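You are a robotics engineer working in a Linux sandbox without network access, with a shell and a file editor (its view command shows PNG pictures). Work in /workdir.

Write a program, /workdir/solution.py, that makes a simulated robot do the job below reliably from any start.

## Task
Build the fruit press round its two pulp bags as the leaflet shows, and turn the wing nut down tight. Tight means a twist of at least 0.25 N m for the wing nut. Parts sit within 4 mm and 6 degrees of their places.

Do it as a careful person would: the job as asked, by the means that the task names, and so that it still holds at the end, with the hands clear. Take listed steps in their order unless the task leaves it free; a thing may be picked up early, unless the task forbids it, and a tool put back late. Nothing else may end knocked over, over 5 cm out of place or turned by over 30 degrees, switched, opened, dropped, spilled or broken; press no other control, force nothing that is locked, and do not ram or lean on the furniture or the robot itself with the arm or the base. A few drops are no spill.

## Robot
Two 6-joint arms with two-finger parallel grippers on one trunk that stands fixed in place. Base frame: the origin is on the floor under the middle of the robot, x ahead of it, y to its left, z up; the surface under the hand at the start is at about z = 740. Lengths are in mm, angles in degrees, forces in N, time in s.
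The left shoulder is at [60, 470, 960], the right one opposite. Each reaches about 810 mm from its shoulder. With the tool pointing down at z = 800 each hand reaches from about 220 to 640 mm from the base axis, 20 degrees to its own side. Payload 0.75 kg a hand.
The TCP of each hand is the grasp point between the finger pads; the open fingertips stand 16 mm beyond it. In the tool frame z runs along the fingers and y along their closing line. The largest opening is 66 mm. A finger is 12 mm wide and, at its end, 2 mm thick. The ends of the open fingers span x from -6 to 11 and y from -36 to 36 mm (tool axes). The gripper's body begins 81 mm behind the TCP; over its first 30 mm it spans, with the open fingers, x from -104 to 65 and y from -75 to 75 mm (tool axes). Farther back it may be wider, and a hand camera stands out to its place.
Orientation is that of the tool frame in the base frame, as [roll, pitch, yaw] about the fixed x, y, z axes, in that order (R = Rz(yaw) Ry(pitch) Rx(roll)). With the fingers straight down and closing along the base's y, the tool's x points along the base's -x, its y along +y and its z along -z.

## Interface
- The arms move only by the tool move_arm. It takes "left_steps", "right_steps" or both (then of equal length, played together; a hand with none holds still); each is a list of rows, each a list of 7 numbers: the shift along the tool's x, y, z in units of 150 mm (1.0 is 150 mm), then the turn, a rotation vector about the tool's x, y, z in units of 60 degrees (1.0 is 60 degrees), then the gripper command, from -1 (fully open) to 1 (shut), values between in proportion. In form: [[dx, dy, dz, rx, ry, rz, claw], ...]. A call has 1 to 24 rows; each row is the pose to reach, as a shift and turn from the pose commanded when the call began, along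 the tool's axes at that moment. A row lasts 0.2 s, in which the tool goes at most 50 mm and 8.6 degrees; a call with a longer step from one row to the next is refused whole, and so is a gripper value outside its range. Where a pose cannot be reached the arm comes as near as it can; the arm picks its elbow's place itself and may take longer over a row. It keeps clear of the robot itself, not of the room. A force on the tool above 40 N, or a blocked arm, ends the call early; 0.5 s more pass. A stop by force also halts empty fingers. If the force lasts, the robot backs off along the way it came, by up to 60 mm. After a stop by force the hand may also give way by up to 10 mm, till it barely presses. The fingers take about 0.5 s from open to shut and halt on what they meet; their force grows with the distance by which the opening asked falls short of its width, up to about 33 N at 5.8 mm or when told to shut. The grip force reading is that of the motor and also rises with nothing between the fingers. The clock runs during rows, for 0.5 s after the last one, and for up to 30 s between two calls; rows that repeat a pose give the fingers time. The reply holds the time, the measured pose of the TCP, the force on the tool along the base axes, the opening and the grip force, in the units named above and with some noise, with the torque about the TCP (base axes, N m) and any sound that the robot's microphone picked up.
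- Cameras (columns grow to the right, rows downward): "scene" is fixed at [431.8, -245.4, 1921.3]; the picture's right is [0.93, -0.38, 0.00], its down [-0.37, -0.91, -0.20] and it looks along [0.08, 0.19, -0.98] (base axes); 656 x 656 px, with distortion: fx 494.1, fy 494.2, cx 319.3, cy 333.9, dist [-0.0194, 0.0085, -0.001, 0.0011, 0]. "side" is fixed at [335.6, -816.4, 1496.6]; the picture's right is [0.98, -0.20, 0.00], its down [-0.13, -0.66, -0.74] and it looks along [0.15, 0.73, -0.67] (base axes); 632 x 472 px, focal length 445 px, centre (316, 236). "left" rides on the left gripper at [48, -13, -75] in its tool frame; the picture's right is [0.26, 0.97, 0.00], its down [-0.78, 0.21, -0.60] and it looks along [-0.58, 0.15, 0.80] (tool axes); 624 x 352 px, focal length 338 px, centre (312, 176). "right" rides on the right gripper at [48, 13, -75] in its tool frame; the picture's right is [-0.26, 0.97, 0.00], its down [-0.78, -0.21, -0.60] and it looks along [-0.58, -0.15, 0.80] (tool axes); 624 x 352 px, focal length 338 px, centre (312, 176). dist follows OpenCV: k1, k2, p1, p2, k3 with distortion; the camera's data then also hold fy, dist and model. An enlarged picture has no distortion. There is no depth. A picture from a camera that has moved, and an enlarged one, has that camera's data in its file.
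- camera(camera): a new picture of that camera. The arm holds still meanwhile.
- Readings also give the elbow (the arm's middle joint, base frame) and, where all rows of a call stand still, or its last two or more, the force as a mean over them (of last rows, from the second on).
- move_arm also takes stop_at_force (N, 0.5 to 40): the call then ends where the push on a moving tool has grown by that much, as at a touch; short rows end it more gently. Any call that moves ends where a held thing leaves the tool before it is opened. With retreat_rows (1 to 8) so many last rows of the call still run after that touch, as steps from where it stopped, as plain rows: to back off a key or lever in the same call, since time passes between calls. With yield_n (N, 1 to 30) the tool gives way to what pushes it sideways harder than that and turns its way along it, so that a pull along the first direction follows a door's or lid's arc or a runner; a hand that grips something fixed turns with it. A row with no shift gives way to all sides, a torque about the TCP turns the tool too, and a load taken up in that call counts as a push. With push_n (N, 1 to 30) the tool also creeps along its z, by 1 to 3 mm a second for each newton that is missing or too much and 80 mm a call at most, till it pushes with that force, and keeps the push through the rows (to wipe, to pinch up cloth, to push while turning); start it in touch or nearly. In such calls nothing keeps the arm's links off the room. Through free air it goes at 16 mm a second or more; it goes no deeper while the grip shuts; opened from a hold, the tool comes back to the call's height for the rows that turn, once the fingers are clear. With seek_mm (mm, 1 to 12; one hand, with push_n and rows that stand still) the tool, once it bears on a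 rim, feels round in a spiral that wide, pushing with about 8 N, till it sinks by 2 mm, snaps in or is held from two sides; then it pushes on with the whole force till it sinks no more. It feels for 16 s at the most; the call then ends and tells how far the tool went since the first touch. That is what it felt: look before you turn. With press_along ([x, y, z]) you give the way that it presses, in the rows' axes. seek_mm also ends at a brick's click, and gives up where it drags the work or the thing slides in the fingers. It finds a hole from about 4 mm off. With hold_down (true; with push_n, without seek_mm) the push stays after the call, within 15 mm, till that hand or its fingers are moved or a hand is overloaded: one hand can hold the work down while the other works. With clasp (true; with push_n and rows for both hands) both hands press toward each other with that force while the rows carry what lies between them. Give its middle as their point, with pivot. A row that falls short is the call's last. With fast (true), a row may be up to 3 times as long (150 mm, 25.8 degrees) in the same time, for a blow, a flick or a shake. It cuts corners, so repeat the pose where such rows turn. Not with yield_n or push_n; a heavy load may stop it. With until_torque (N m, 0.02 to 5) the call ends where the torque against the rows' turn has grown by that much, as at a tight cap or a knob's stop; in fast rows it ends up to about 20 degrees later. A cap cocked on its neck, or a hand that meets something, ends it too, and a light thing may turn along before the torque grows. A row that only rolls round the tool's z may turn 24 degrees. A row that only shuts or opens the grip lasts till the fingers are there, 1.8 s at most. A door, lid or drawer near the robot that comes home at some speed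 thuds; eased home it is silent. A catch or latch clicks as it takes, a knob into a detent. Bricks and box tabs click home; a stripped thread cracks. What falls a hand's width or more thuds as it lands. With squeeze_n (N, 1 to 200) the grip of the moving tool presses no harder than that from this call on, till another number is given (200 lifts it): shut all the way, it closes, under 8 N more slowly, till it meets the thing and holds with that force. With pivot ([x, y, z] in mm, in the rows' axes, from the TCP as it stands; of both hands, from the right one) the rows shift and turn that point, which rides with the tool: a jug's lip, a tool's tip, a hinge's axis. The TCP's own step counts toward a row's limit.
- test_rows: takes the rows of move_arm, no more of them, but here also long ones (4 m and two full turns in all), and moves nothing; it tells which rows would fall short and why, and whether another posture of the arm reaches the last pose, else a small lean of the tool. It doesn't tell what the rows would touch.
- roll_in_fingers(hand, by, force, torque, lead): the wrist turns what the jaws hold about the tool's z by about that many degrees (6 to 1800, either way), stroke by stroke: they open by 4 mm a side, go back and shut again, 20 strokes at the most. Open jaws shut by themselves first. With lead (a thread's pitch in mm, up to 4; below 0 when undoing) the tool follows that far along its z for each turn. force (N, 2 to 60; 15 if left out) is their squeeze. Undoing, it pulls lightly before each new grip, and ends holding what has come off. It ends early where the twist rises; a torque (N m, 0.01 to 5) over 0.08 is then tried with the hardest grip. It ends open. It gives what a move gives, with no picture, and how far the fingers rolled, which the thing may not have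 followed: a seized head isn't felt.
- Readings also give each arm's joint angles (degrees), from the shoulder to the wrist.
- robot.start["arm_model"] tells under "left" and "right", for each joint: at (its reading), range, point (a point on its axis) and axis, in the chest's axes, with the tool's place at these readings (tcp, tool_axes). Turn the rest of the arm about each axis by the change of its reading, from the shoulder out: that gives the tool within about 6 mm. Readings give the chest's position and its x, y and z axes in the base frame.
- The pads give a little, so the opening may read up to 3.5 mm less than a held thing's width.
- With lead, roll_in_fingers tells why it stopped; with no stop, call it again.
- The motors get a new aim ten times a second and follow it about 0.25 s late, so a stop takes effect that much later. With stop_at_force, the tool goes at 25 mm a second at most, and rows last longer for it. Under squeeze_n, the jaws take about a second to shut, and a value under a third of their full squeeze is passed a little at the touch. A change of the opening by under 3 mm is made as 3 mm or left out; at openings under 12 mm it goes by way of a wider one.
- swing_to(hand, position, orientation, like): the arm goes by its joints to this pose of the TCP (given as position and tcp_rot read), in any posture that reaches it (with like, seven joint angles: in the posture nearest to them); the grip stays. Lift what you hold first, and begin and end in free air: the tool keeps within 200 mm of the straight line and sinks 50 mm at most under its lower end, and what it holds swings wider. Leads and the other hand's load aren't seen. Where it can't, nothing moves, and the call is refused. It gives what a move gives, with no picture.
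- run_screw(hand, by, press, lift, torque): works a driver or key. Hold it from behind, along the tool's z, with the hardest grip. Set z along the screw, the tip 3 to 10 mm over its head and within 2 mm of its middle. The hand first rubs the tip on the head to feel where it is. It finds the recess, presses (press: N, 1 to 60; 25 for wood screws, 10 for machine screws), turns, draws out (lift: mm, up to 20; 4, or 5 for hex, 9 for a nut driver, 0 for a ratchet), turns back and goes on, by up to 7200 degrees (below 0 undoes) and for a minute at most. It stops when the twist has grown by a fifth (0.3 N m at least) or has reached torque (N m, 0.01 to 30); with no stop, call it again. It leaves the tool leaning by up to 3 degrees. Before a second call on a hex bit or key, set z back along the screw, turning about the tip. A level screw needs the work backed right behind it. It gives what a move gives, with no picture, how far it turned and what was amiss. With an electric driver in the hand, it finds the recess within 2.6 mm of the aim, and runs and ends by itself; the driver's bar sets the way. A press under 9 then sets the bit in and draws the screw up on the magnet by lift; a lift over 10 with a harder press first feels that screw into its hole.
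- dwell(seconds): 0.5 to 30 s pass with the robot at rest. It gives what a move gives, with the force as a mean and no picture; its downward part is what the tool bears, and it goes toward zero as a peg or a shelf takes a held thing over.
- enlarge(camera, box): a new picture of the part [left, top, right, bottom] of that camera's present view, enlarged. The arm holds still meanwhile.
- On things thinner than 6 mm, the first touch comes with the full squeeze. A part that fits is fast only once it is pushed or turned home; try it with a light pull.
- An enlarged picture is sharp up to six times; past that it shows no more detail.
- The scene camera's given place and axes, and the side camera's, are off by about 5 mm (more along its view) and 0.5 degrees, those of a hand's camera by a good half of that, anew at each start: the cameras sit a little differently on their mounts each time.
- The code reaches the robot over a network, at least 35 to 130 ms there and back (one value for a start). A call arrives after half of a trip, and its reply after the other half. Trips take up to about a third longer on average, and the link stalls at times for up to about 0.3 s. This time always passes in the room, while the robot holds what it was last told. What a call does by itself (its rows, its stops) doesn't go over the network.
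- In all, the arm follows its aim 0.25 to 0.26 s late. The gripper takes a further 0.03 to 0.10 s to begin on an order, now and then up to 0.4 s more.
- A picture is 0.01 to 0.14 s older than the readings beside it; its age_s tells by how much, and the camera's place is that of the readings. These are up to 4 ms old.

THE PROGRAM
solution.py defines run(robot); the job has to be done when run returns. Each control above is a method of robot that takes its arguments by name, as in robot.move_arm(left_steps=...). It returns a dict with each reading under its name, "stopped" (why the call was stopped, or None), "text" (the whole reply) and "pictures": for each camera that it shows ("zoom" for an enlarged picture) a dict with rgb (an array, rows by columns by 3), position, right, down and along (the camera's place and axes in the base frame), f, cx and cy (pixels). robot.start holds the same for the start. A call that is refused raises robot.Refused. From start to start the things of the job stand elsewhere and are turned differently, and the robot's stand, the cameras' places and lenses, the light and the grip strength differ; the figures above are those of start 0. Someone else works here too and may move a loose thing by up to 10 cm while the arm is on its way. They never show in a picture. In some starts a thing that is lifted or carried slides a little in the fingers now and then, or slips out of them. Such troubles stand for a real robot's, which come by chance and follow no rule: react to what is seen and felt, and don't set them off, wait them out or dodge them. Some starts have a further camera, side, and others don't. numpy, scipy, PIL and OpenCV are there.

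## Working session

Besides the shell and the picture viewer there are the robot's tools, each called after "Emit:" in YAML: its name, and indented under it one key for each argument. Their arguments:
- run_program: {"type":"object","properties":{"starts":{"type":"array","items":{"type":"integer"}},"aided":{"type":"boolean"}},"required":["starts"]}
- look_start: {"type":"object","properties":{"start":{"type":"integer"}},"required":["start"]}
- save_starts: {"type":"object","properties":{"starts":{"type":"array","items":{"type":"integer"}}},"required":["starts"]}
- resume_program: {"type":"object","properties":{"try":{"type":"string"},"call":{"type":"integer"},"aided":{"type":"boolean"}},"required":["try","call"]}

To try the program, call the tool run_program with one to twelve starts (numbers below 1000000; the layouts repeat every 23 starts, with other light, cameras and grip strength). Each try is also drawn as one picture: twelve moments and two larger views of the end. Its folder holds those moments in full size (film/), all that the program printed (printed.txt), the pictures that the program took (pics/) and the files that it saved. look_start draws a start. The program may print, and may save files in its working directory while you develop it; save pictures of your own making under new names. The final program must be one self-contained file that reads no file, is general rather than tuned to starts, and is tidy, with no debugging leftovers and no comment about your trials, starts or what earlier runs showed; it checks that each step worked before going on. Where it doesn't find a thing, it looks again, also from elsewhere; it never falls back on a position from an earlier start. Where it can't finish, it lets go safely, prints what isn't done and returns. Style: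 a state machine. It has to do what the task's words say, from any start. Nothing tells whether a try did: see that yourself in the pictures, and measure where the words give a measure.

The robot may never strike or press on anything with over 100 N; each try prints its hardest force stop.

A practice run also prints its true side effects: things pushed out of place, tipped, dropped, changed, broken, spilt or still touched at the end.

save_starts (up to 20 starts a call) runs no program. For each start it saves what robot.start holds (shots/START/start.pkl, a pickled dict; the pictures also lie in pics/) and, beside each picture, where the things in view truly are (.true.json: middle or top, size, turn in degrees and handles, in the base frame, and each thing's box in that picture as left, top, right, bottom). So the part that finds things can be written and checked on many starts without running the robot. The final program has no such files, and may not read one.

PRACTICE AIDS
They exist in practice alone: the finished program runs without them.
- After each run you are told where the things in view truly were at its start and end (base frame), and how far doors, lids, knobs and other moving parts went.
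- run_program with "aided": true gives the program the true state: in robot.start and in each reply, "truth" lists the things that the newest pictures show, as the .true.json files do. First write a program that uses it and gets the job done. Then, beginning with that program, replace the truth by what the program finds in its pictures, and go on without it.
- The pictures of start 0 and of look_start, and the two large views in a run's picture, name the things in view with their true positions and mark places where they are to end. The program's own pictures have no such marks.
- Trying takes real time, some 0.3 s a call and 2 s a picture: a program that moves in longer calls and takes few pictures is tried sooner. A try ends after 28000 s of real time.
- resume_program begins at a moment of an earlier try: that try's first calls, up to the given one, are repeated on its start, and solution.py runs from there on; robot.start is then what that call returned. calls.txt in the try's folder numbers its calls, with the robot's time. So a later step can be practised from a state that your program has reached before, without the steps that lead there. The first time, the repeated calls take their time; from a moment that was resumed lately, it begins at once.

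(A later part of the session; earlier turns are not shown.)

View /workdir/tmp/a.png

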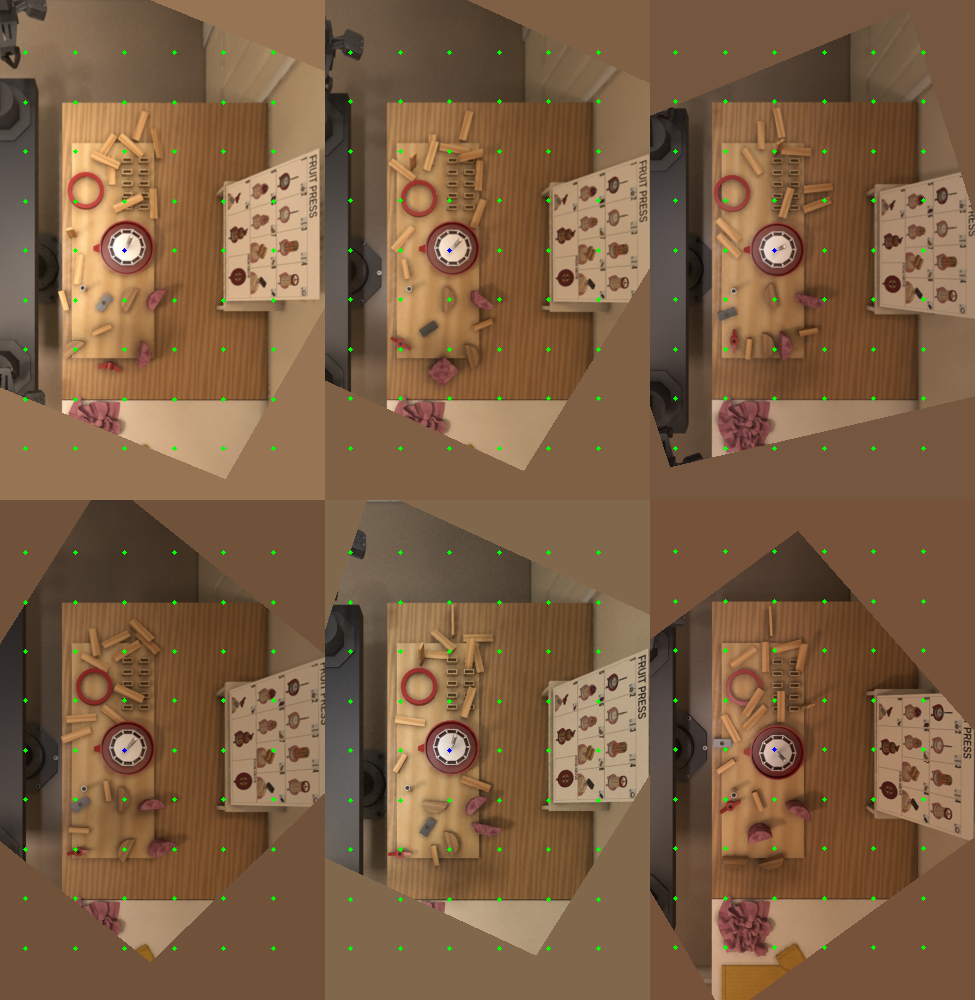

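```bash
cd /workdir && ls && wc src/*.py && cat build.sh && cat src/0* src/10_geometry.py src/20_kit.py src/25_parts.py
```

```text
build.sh
dev.py
devlog.py
devstarts.py
dv.py
exp1.py
exp2.py
exp3.py
exp4.py
exp5.py
exp6.py
exp_arm.py
exp_arm2.py
exp_ba.py
exp_ba2.py
exp_fit.py
fv.py
kin.py
lg
lib.py
mock.py
mock0.py
off.py
pics
py
runs
shots
solution.py
src
start0
tmp
tools_mont.py
tools_sub.py
   283   1302  10647 src/10_geometry.py
    14    103    768 src/20_kit.py
   160   1154   8019 src/25_parts.py
   346   2309  18870 src/30_vision.py
   115    681   6114 src/35_finder.py
   202   1368   9734 src/40_arm_model.py
   200   1066   9954 src/45_arm.py
   346   2472  19197 src/50_planner.py
    19    135    986 src/55_leaflet.py
   179   1044   8905 src/60_cell.py
   174    845   7691 src/70_skills.py
   124    770   6003 src/75_nut.py
   141    510   5314 src/80_machine.py
  2303  13759 112202 total
#!/bin/bash
# usage: build.sh [extra dev files]; lib.py = the sources alone, solution.py = sources + extras
cd /workdir; cat src/*.py > lib.py; cat lib.py "$@" > solution.py
"""Builds the fruit press round its two pulp bags and turns the wing nut down tight.

Lengths are in mm and angles in degrees. The world frame has its z along the
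spindle, its x away from the spout, and the heights of the robot's base frame.
A pose is a 4 x 4 matrix; most functions also take stacks of poses.
"""
import enum
import functools
import itertools

import cv2
import numpy as np
from scipy.spatial import ConvexHull
from scipy.spatial.transform import Rotation

X, Y, Z = np.eye(3)


class Trouble(Exception):
    """A step did not work out."""


class Stopped(Trouble):
    """A move ended early."""


# ---------------------------------------------------------------- poses

def unit(v):
    v = np.asarray(v, float)
    return v / (np.linalg.norm(v, axis=-1, keepdims=True) + 1e-12)


def rot(v):
    """Rotation matrices for rotation vectors."""
    v = np.radians(np.asarray(v, float))
    angle = np.linalg.norm(v, axis=-1)[..., None, None]
    K = np.zeros(v.shape + (3,))
    K[..., 2, 1], K[..., 0, 2], K[..., 1, 0] = v[..., 0], v[..., 1], v[..., 2]
    K = K - K.swapaxes(-1, -2)
    return np.eye(3) + np.sinc(angle / np.pi) * K + np.sinc(angle / (2 * np.pi)) ** 2 / 2 * (K @ K)


def pose(R=np.eye(3), p=(0, 0, 0)):
    R, p = np.asarray(R, float), np.asarray(p, float)
    T = np.zeros(np.broadcast_shapes(R.shape[:-2], p.shape[:-1]) + (4, 4))
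    T[..., :3, :3], T[..., :3, 3], T[..., 3, 3] = R, p, 1
    return T


def shift(p):
    return pose(p=p)


def turn(axis, angle):
    return pose(rot(np.multiply.outer(angle, axis)))


def inv(T):
    R = T[..., :3, :3].swapaxes(-1, -2)
    return pose(R, -(R @ T[..., :3, 3:])[..., 0])


def motion(d):
    """The pose for six numbers: a shift and a rotation vector."""
    d = np.asarray(d, float)
    return pose(rot(d[..., 3:]), d[..., :3])


def twist(T):
    """The six numbers of a pose; the inverse of motion."""
    v = Rotation.from_matrix(T[..., :3, :3].reshape(-1, 3, 3)).as_rotvec(degrees=True)
    return np.concatenate([T[..., :3, 3], v.reshape(T.shape[:-2] + (3,))], -1)


def apply(T, points):
    return points @ T[..., :3, :3].swapaxes(-1, -2) + T[..., None, :3, 3]


def heading(angle):
    angle = np.radians(angle)
    return np.stack([np.cos(angle), np.sin(angle), 0 * angle], -1)


def azimuth(v):
    return np.degrees(np.arctan2(v[..., 1], v[..., 0]))


def angle_between(a, b):
    return np.degrees(np.arccos(np.clip((unit(a) * unit(b)).sum(-1), -1, 1)))


def between(A, B, parts):
    """Poses on the straight way from A to B."""
    return A @ motion(np.multiply.outer(parts, twist(inv(A) @ B)))


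def spread(sigmas):
    return np.diag(np.square(np.asarray(sigmas, float)))


def carried(covariance, T):
    """The covariance of a small motion of the frame T, told in the frame in which T is given."""
    A = np.kron(np.eye(2), T[:3, :3])
    A[:3, 3:] = np.radians(np.cross(T[:3, 3], T[:3, :3].T).T)
    return A @ covariance @ A.T


# ---------------------------------------------------------------- shapes

class Solids:
    """Convex bodies, each given by its planes and its corners, with a ball that holds it."""
    PLANES, CORNERS = 16, 28

    def __init__(self, planes=np.zeros((0, PLANES, 4)), corners=np.zeros((0, CORNERS, 3)), margin=0.0):
        self.planes, self.corners = planes, corners
        middle = (corners.min(1) + corners.max(1)) / 2
        radius = np.linalg.norm(corners - middle[:, None], axis=2).max(1, initial=0)
        self.balls = np.c_[middle, radius + 2 * max(margin, 3)]
        self.sides = 1 + np.c_[(planes[:, 1:] == planes[:, :1]).all(2), np.ones(len(planes), bool)].argmax(1)

    @classmethod
    def hull(cls, points):
        planes = np.unique(ConvexHull(points).equations.round(4), axis=0)
        assert len(planes) <= cls.PLANES and len(points) <= cls.CORNERS
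        return cls(np.resize(planes, (1, cls.PLANES, 4)), np.resize(points, (1, cls.CORNERS, 3)).astype(float))

    @classmethod
    def prism(cls, outline, low, high):
        return cls.hull(prism(outline, low, high))

    @classmethod
    def box(cls, xs, ys, zs):
        return cls.hull(list(itertools.product(xs, ys, zs)))

    @classmethod
    def union(cls, many):
        many = [cls(), *many]
        return cls(np.concatenate([s.planes for s in many]), np.concatenate([s.corners for s in many]))

    def __add__(self, other):
        return Solids.union([self, other])

    def at(self, T):
        return Solids(self.planes @ inv(T), apply(T, self.corners))

    def grown(self, margin):
        return Solids(self.planes - [0, 0, 0, margin], self.corners, margin)

    def distance(self, points, reach=60.0):
        """How far points lie outside of the bodies (below zero: inside), up to reach."""
        return self.gap(points, 0.0, reach)

    def gap(self, points, radii, most):
        """How far balls about the points are from the bodies, up to most."""
        result = np.broadcast_to(radii + most, points.shape[:-1]).astype(np.float32).ravel()
        columns = np.ones((4, len(result)), np.float32)
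        columns[:3] = points.reshape(-1, 3).T
        apart = np.maximum(columns[:3].min(1, initial=1e6) - self.balls[:, :3],
                           self.balls[:, :3] - columns[:3].max(1, initial=-1e6))
        near = np.linalg.norm(np.maximum(apart, 0), axis=1) < self.balls[:, 3] + np.max(radii) + most
        for planes, sides in zip(self.planes[near].astype(np.float32), self.sides[near]):
            np.minimum(result, (planes[:sides] @ columns).max(0), out=result)
        return result.reshape(points.shape[:-1]) - radii

    def hide(self, points, eye):
        """Which of the points cannot be seen from the eye."""
        rays = points - eye
        length = np.linalg.norm(rays, axis=1, keepdims=True)
        towards = self.balls[:, :3] - eye
        along = rays / length @ towards.T
        radius = self.balls[:, 3]
        ray, body = np.nonzero(((towards ** 2).sum(1) - along ** 2 < radius ** 2)
                               & (along > -radius) & (along < length + radius))
        planes = self.planes[body]
        start = planes[..., :3] @ eye + planes[..., 3]
        rate = (planes[..., :3] @ rays[ray][..., None])[..., 0] + 1e-9
        crossing = -start / rate
        enter = np.where(rate < 0, crossing, 0).max(1, initial=0)
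        leave = np.where(rate > 0, crossing, 1).min(1, initial=1)
        hidden = np.zeros(len(points), bool)
        hidden[ray[enter < leave]] = True
        return hidden


class Edges:
    """Short stretches of edge: middle, half the stretch, and the normals of the faces that meet there."""

    def __init__(self, table):
        self.table = np.reshape(table, (-1, 4, 3))
        self.points, self.halves, self.first, self.second = self.table.swapaxes(0, 1)
        self.sharp = (self.first * self.second).sum(1) < 0.9

    @classmethod
    def line(cls, a, b, first, second, step=7.0):
        a, b = np.asarray(a, float), np.asarray(b, float)
        count = max(1, round(np.linalg.norm(b - a) / step))
        half = (b - a) / count / 2
        return cls([(a + (2 * i + 1) * half, half, first, second) for i in range(count)])

    @classmethod
    def hull(cls, points, step=7.0):
        hull = ConvexHull(points)
        normals = hull.equations[:, :3]
        return cls.union([cls.line(*hull.points[np.delete(hull.simplices[i], k)], normals[i], normals[j], step)
                          for (i, k), j in np.ndenumerate(hull.neighbors)
                          if j > i and normals[i] @ normals[j] < 0.999])

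    @classmethod
    def wall(cls, outline, low, high, rims="top foot sides", step=7.0):
        """The edges of an upright wall; its outline runs anticlockwise, or clockwise round a hole."""
        corners = np.c_[outline, np.zeros(len(outline))]
        after = np.roll(corners, -1, 0)
        normals = unit(np.cross(after - corners, Z))
        lines = []
        for a, b, normal, before in zip(corners, after, normals, np.roll(normals, 1, 0)):
            if "top" in rims:
                lines.append(cls.line(a + high * Z, b + high * Z, Z, normal, step))
            if "foot" in rims:
                lines.append(cls.line(a + low * Z, b + low * Z, -Z, normal, step))
            if "sides" in rims:
                lines.append(cls.line(a + low * Z, a + high * Z, before, normal, step))
        return cls.union(lines)

    @classmethod
    def union(cls, many):
        return cls(np.concatenate([e.table for e in many]))

    def __add__(self, other):
        return Edges.union([self, other])

    def __getitem__(self, which):
        return Edges(self.table[which])

    def __len__(self):
        return len(self.table)

    def at(self, T):
        table = self.table @ T[:3, :3].T
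        table[:, 0] += T[:3, 3]
        return Edges(table)

    def facing(self, eye):
        """Which stretches show as a line from the eye, or from each of a stack of eyes."""
        a = eye @ self.first.T > (self.points * self.first).sum(1)
        b = eye @ self.second.T > (self.points * self.second).sum(1)
        return (a != b) | (a & self.sharp)


def circle(radius, count=32):
    return radius * heading(np.arange(count) * 360 / count)[:, :2]


def oblong(x, y):
    return np.array([(x, y), (-x, y), (-x, -y), (x, -y)]) / 2


def prism(outline, low, high):
    return np.array([(x, y, z) for x, y in outline for z in (low, high)])


def ring(inner, outer, low, high, count):
    """The convex pieces of a ring."""
    a, b = circle(inner, count), circle(outer, count)
    return [prism([a[i - 1], a[i], b[i], b[i - 1]], low, high) for i in range(count)]


def skin(pieces, count):
    """Points spread over the outside of some convex pieces, with their normals."""
    hulls = [ConvexHull(piece) for piece in pieces]
    corners = np.concatenate([hull.points[hull.simplices] for hull in hulls])
    normals = np.concatenate([hull.equations[:, :3] for hull in hulls])
    areas = np.linalg.norm(np.cross(corners[:, 1] - corners[:, 0], corners[:, 2] - corners[:, 0]), axis=1)
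    faces = np.searchsorted(np.cumsum(areas), (np.arange(count) + 0.5) / count * areas.sum())
    points = (np.random.default_rng(0).dirichlet(np.ones(3), count)[:, None] @ corners[faces])[:, 0]
    outside = Solids.union(map(Solids.hull, pieces)).distance(points + 0.5 * normals[faces]) > 0.2
    return points[outside], normals[faces][outside]


def segment(radius, cut, count=14):
    """The outline of a disc beyond a straight cut, about its own middle, with the round side toward x."""
    end = np.degrees(np.arccos(cut / radius))
    return radius * heading(np.linspace(-end, end, count))[:, :2] - [(radius + cut) / 2, 0]


# ---------------------------------------------------------------- the bench

TABLE, MAT, RACK, FLOOR, SPINDLE_TOP = 740.0, 752.0, 776.0, 818.0, 982.0
MAT_OUTLINE = oblong(330, 860) + [-50, 0]
SOCKETS = [oblong(39.4, 19.2) + [38.2 + x, 258.2 + y] for x in (-33, 33) for y in range(-92, 93, 46)]

GROUND = Solids.box((-255, 600), (-590, 590), (TABLE - 40, TABLE)) + Solids.prism(MAT_OUTLINE, TABLE - 10, MAT)
RACK_SOLID = Solids.union(Solids.prism(outline, MAT - 10, RACK) for outline in SOCKETS)
BENCH = GROUND + RACK_SOLID
BENCH_EDGES = Edges.union([Edges.wall(MAT_OUTLINE, 0, MAT, "top", 16),
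                           *(Edges.wall(outline, 0, RACK, "top", 14) for outline in SOCKETS)])
TABLE_EDGES = Edges.wall(oblong(900, 1180) + [195, 0], 0, TABLE, "top", 30)


# ---------------------------------------------------------------- the parts

class Kind:
    """A sort of part, in a frame about its middle whose z is up in the finished press.

    shape: its convex pieces and its visible edges. weight: in kg. tint: ranges of redness and yellowness
    next to wood. rests: the directions that may point up. twins: the turns that leave it as it is.
    pinches: where the jaws can take it, each as closing line, middle, width and merit; the fingers
    may lean about the closing line by any multiple of lean.
    """

    def __init__(self, name, count, shape, weight, tint, rests, twins, pinches, lean=10):
        self.name, self.count, self.weight, self.pinches, self.lean = name, count, weight, pinches, lean
        self.tint, self.twins = np.array(tint), np.array(twins)
        pieces, self.edges = shape
        self.solids = Solids.union(map(Solids.hull, pieces))
        self.core = self.solids.grown(-0.8 if len(pieces) > 1 else -3.5)
        self.points, self.normals = skin(pieces, 240)
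        self.corners = np.unique(np.concatenate(pieces), axis=0)
        self.outline = np.vstack([self.corners, self.edges.points[::max(1, len(self.edges) // 44)]])
        self.dots = np.vstack([self.outline, self.points[::2]])
        self.rests = [self.resting(unit(up)) for up in rests]

    def resting(self, up):
        """The pose in which the part lies on the mat with that side up."""
        R = Rotation.align_vectors([Z], [up])[0].as_matrix()
        return pose(R, (MAT - (self.corners @ up).min()) * Z)

    def matches(self, view, points):
        """Which of the points show this kind's colour in a view."""
        tints = view.colours(points)[:, None, 1:] - view.wood
        return ((tints > self.tint[:, ::2]) & (tints < self.tint[:, 1::2])).all(2).any(1)


class Part:
    def __init__(self, kind, T, quality=1.0):
        self.kind, self.pose, self.quality = kind, T, quality

    @property
    def solids(self):
        return self.kind.solids.at(self.pose)

    @property
    def core(self):
        return self.kind.core.at(self.pose)

    @property
    def edges(self):
        return self.kind.edges.at(self.pose)

    @property
    def middle(self):
        return self.pose[:3, 3]

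    @property
    def points(self):
        return apply(self.pose, np.vstack([self.kind.points, self.kind.edges.points]))


def bodies(parts):
    return Solids.union(part.solids for part in parts)


def spins(count, *flips):
    """The turns about z, and the half turns about other axes, that leave a shape as it is."""
    return [turn(Z, 360 * i / count) @ flip
            for flip in (np.eye(4), *(turn(axis, 180) for axis in flips)) for i in range(count)]


def plain(outline, height, rounding):
    """A prism; its rounded edges make it look smaller than it is."""
    piece = prism(outline, -height / 2, height / 2)
    return [piece], Edges.hull(piece * (1 - np.asarray(rounding) / np.ptp(piece, axis=0)))


def bore(radius, low, high, count=12):
    return Edges.wall(circle(radius, count)[::-1], low, high, "top foot")


def base_shape():
    """The pan with its slotted ring and its spindle, in the world frame."""
    outer, inner = (circle(apothem / np.cos(np.radians(18)), 10) for apothem in (67.8, 52.6))
    spout = np.array([(-104, 16, 806), (-128.8, 8.1, 793.8), (-128.8, -8.1, 793.8), (-104, -16, 806)])
    pieces = [prism(circle(106, 14), 780, 809), prism(outer, 800, FLOOR), prism(circle(7.2, 12), FLOOR, SPINDLE_TOP),
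              np.vstack([spout, spout * [1, 1, 0] + 785 * Z]),
              *(prism(circle(11, 8) + 92 * heading(a)[:2], MAT, 785) for a in (60, 180, 300))]
    return pieces, Edges.union([
        Edges.wall(outer, 0, FLOOR + 1, "top"), Edges.wall(inner, 0, FLOOR - 0.3, "top"),
        Edges.wall(circle(104, 64), 0, 809, "top", 12), Edges.wall(circle(99, 64)[::-1], 0, 809, "top", 12),
        Edges.wall(circle(7, 24), FLOOR + 10, SPINDLE_TOP - 4, "sides", 10),
        *(Edges.line(a, b, Z, normal, 6) for a, b, normal in zip(spout, spout[1:], (Y, -X, -Y)))])


def sleeve_shape():
    return ring(8, 9.6, -40, 40, 8), Edges.wall(circle(9.4, 16), -40, 40, step=12) + bore(8, -40, 40, 16)


def hoop_shape():
    edges = Edges.wall(circle(71.6, 40), -9.5, 9.5, step=12) + bore(55.8, 5, 9.5, 40)
    return ring(55.8, 72, -9.5, 9.5, 20), edges


def plate_shape():
    pieces, edges = plain(oblong(72, 34), 12, (0.2, 0.2, 0.8))
    return pieces, edges + Edges.wall(circle(8.5, 12)[::-1], 0, 5.6, "top") + Edges.wall(circle(8.5, 12), -5.6, 0, "foot")


def nut_shape():
    wing = np.array([(x, s * y, z) for x, y, *zs in ((14, 7.2, -7.3, 12.6), (45, 4.9, 7.3, 23))
                     for z in zs for s in (1, -1)])
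    pieces = [prism(circle(17, 14), -13, 13), wing, wing * [-1, -1, 1]]
    edges = Edges.union([Edges.wall(circle(17, 20), -13, 13), bore(7.5, -13, 13, 10), *map(Edges.hull, pieces[1:])])
    return pieces, edges[Solids.union(map(Solids.hull, pieces)).distance(edges.points) > -1]


def across_segment(radius, cut, ys, zs):
    """Pinches from the flat to the round side of a segment."""
    widths = [np.sqrt(radius ** 2 - max(abs(y) - 5, 0) ** 2) - cut for y in ys]
    return [(X, ((width + cut - radius) / 2, y, z), width, -abs(y) / 12) for y, width in zip(ys, widths) for z in zs]


def bag_corners():
    """Pinches for a bag that has fallen over; they hold by friction alone."""
    ends = [((-13.5, 0, 43), (19.5, 0, z), -7) for z in (19, 12)]
    ends += [((13, y, 43), (-19.5, y, 17), -7) for y in (-20, 20)]
    for angle, slant, z in itertools.product((48, 56), (26, 36), (-25, 0, 25)):
        x, y, _ = 50.9 * heading(angle)
        ends.append(((x - 31.4, y, z), (-19.5, y - (x - 11.9) * np.tan(np.radians(slant)), z), -slant / 5))
    return [(unit(b - a), (a + b) / 2, np.linalg.norm(b - a) + 2, merit)
            for a, b, merit in ((np.array(a), np.array(b), merit) for a, b, merit in ends)]


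WOOD, MIRROR = [(-0.25, 0.25, -0.14, 1)], [(-1, 0.2, -1, 1)]
RED, PULP, IRON = [(0.28, 2, -1, 1), (-0.2, 2, -1, -0.14)], [(-0.08, 0.7, -1, -0.14)], [(-1, 0.0, -1, -0.11)]

BASE = Kind("base", 1, base_shape(), 1.0, RED, [], spins(1), [])
SLEEVE = Kind("sleeve", 1, sleeve_shape(), 0.03, MIRROR, [Z, X], spins(18, X),
              [(X, (0, 0, z), 19, 0) for z in (0, 14, 24, 31)], 90)
STAVE = Kind("stave", 10, plain(oblong(10, 30), 120, 1.05), 0.025, WOOD,
             [X, Z, Y, (1, 0, 1.1), (0, 1, 1.2)], spins(2, X),
             [(Y, (0, 0, z), 30, merit) for z, merit in ((0, 0), (25, 0), (42, 0), (52, 0), (55, -1))]
             + [(X, (0, y, z), 10, -y / 10) for y in (0, 8) for z in (0, 25, 42, 52)])
HOOP = Kind("hoop", 1, hoop_shape(), 0.12, RED, [Z], spins(24),
            [(X, (63.9, 0, z), 16.2, merit) for z, merit in ((-1, 0), (3, -1))])
BAG = Kind("bag", 2, plain(segment(50.9, 11.9), 86, (0.7, 3.4, 5.6)), 0.15, PULP, [Z, X, -X], spins(1, X),
           across_segment(50.9, 11.9, (0, 12, -12, 18, -18, 24, -24), (0, 20, 31)) + bag_corners())
BOARD = Kind("board", 2, plain(segment(51.7, 8.5), 22, (0.8, 1, 1.1)), 0.05, WOOD,
             [Z, (0.45, 0, 1), (-0.45, 0, 1), (0, 0.45, 1), (0, -0.45, 1)], spins(1, X),
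             across_segment(51.7, 8.5, (0, 12, -12, 18, -18, 24, -24), (0, 5))
             + [(Z, (x, y, 0), 22, -1) for x, y in ((10, 0), (-11, 0), (-11, 36), (2, 25))])
BLOCK = Kind("block", 2, plain(oblong(22, 80), 24, 0.8), 0.03, WOOD, [Z, Y], spins(2, X),
             [(axis, y * Y + side * np.cross(axis, Y), width, -y / 30)
              for axis, width in ((X, 22), (Z, 24)) for y in (0, 18, 31) for side in (0, 4)])
PLATE = Kind("plate", 1, plate_shape(), 0.15, IRON, [Z], spins(2, X),
             [(Y, (x, 0, 0), 34, -x / 15) for x in (0, 14, 27)] + [(Z, (26, 0, 0), 12, -2)])
NUT = Kind("nut", 1, nut_shape(), 0.1, RED, [Z, Y, -Z, (0.4, 0, 1), (0, 0.4, 1)], spins(2),
           [(Y, (0, 0, z), 34, 0) for z in (-5, 0, 5)] + [(Y, (33, 0, 10), 12, -2), (Z, (0, 11, 0), 26, -1)])
KINDS = (HOOP, BAG, NUT, PLATE, BOARD, BLOCK, SLEEVE, STAVE)cat: 'src/0*': No such file or directory
```

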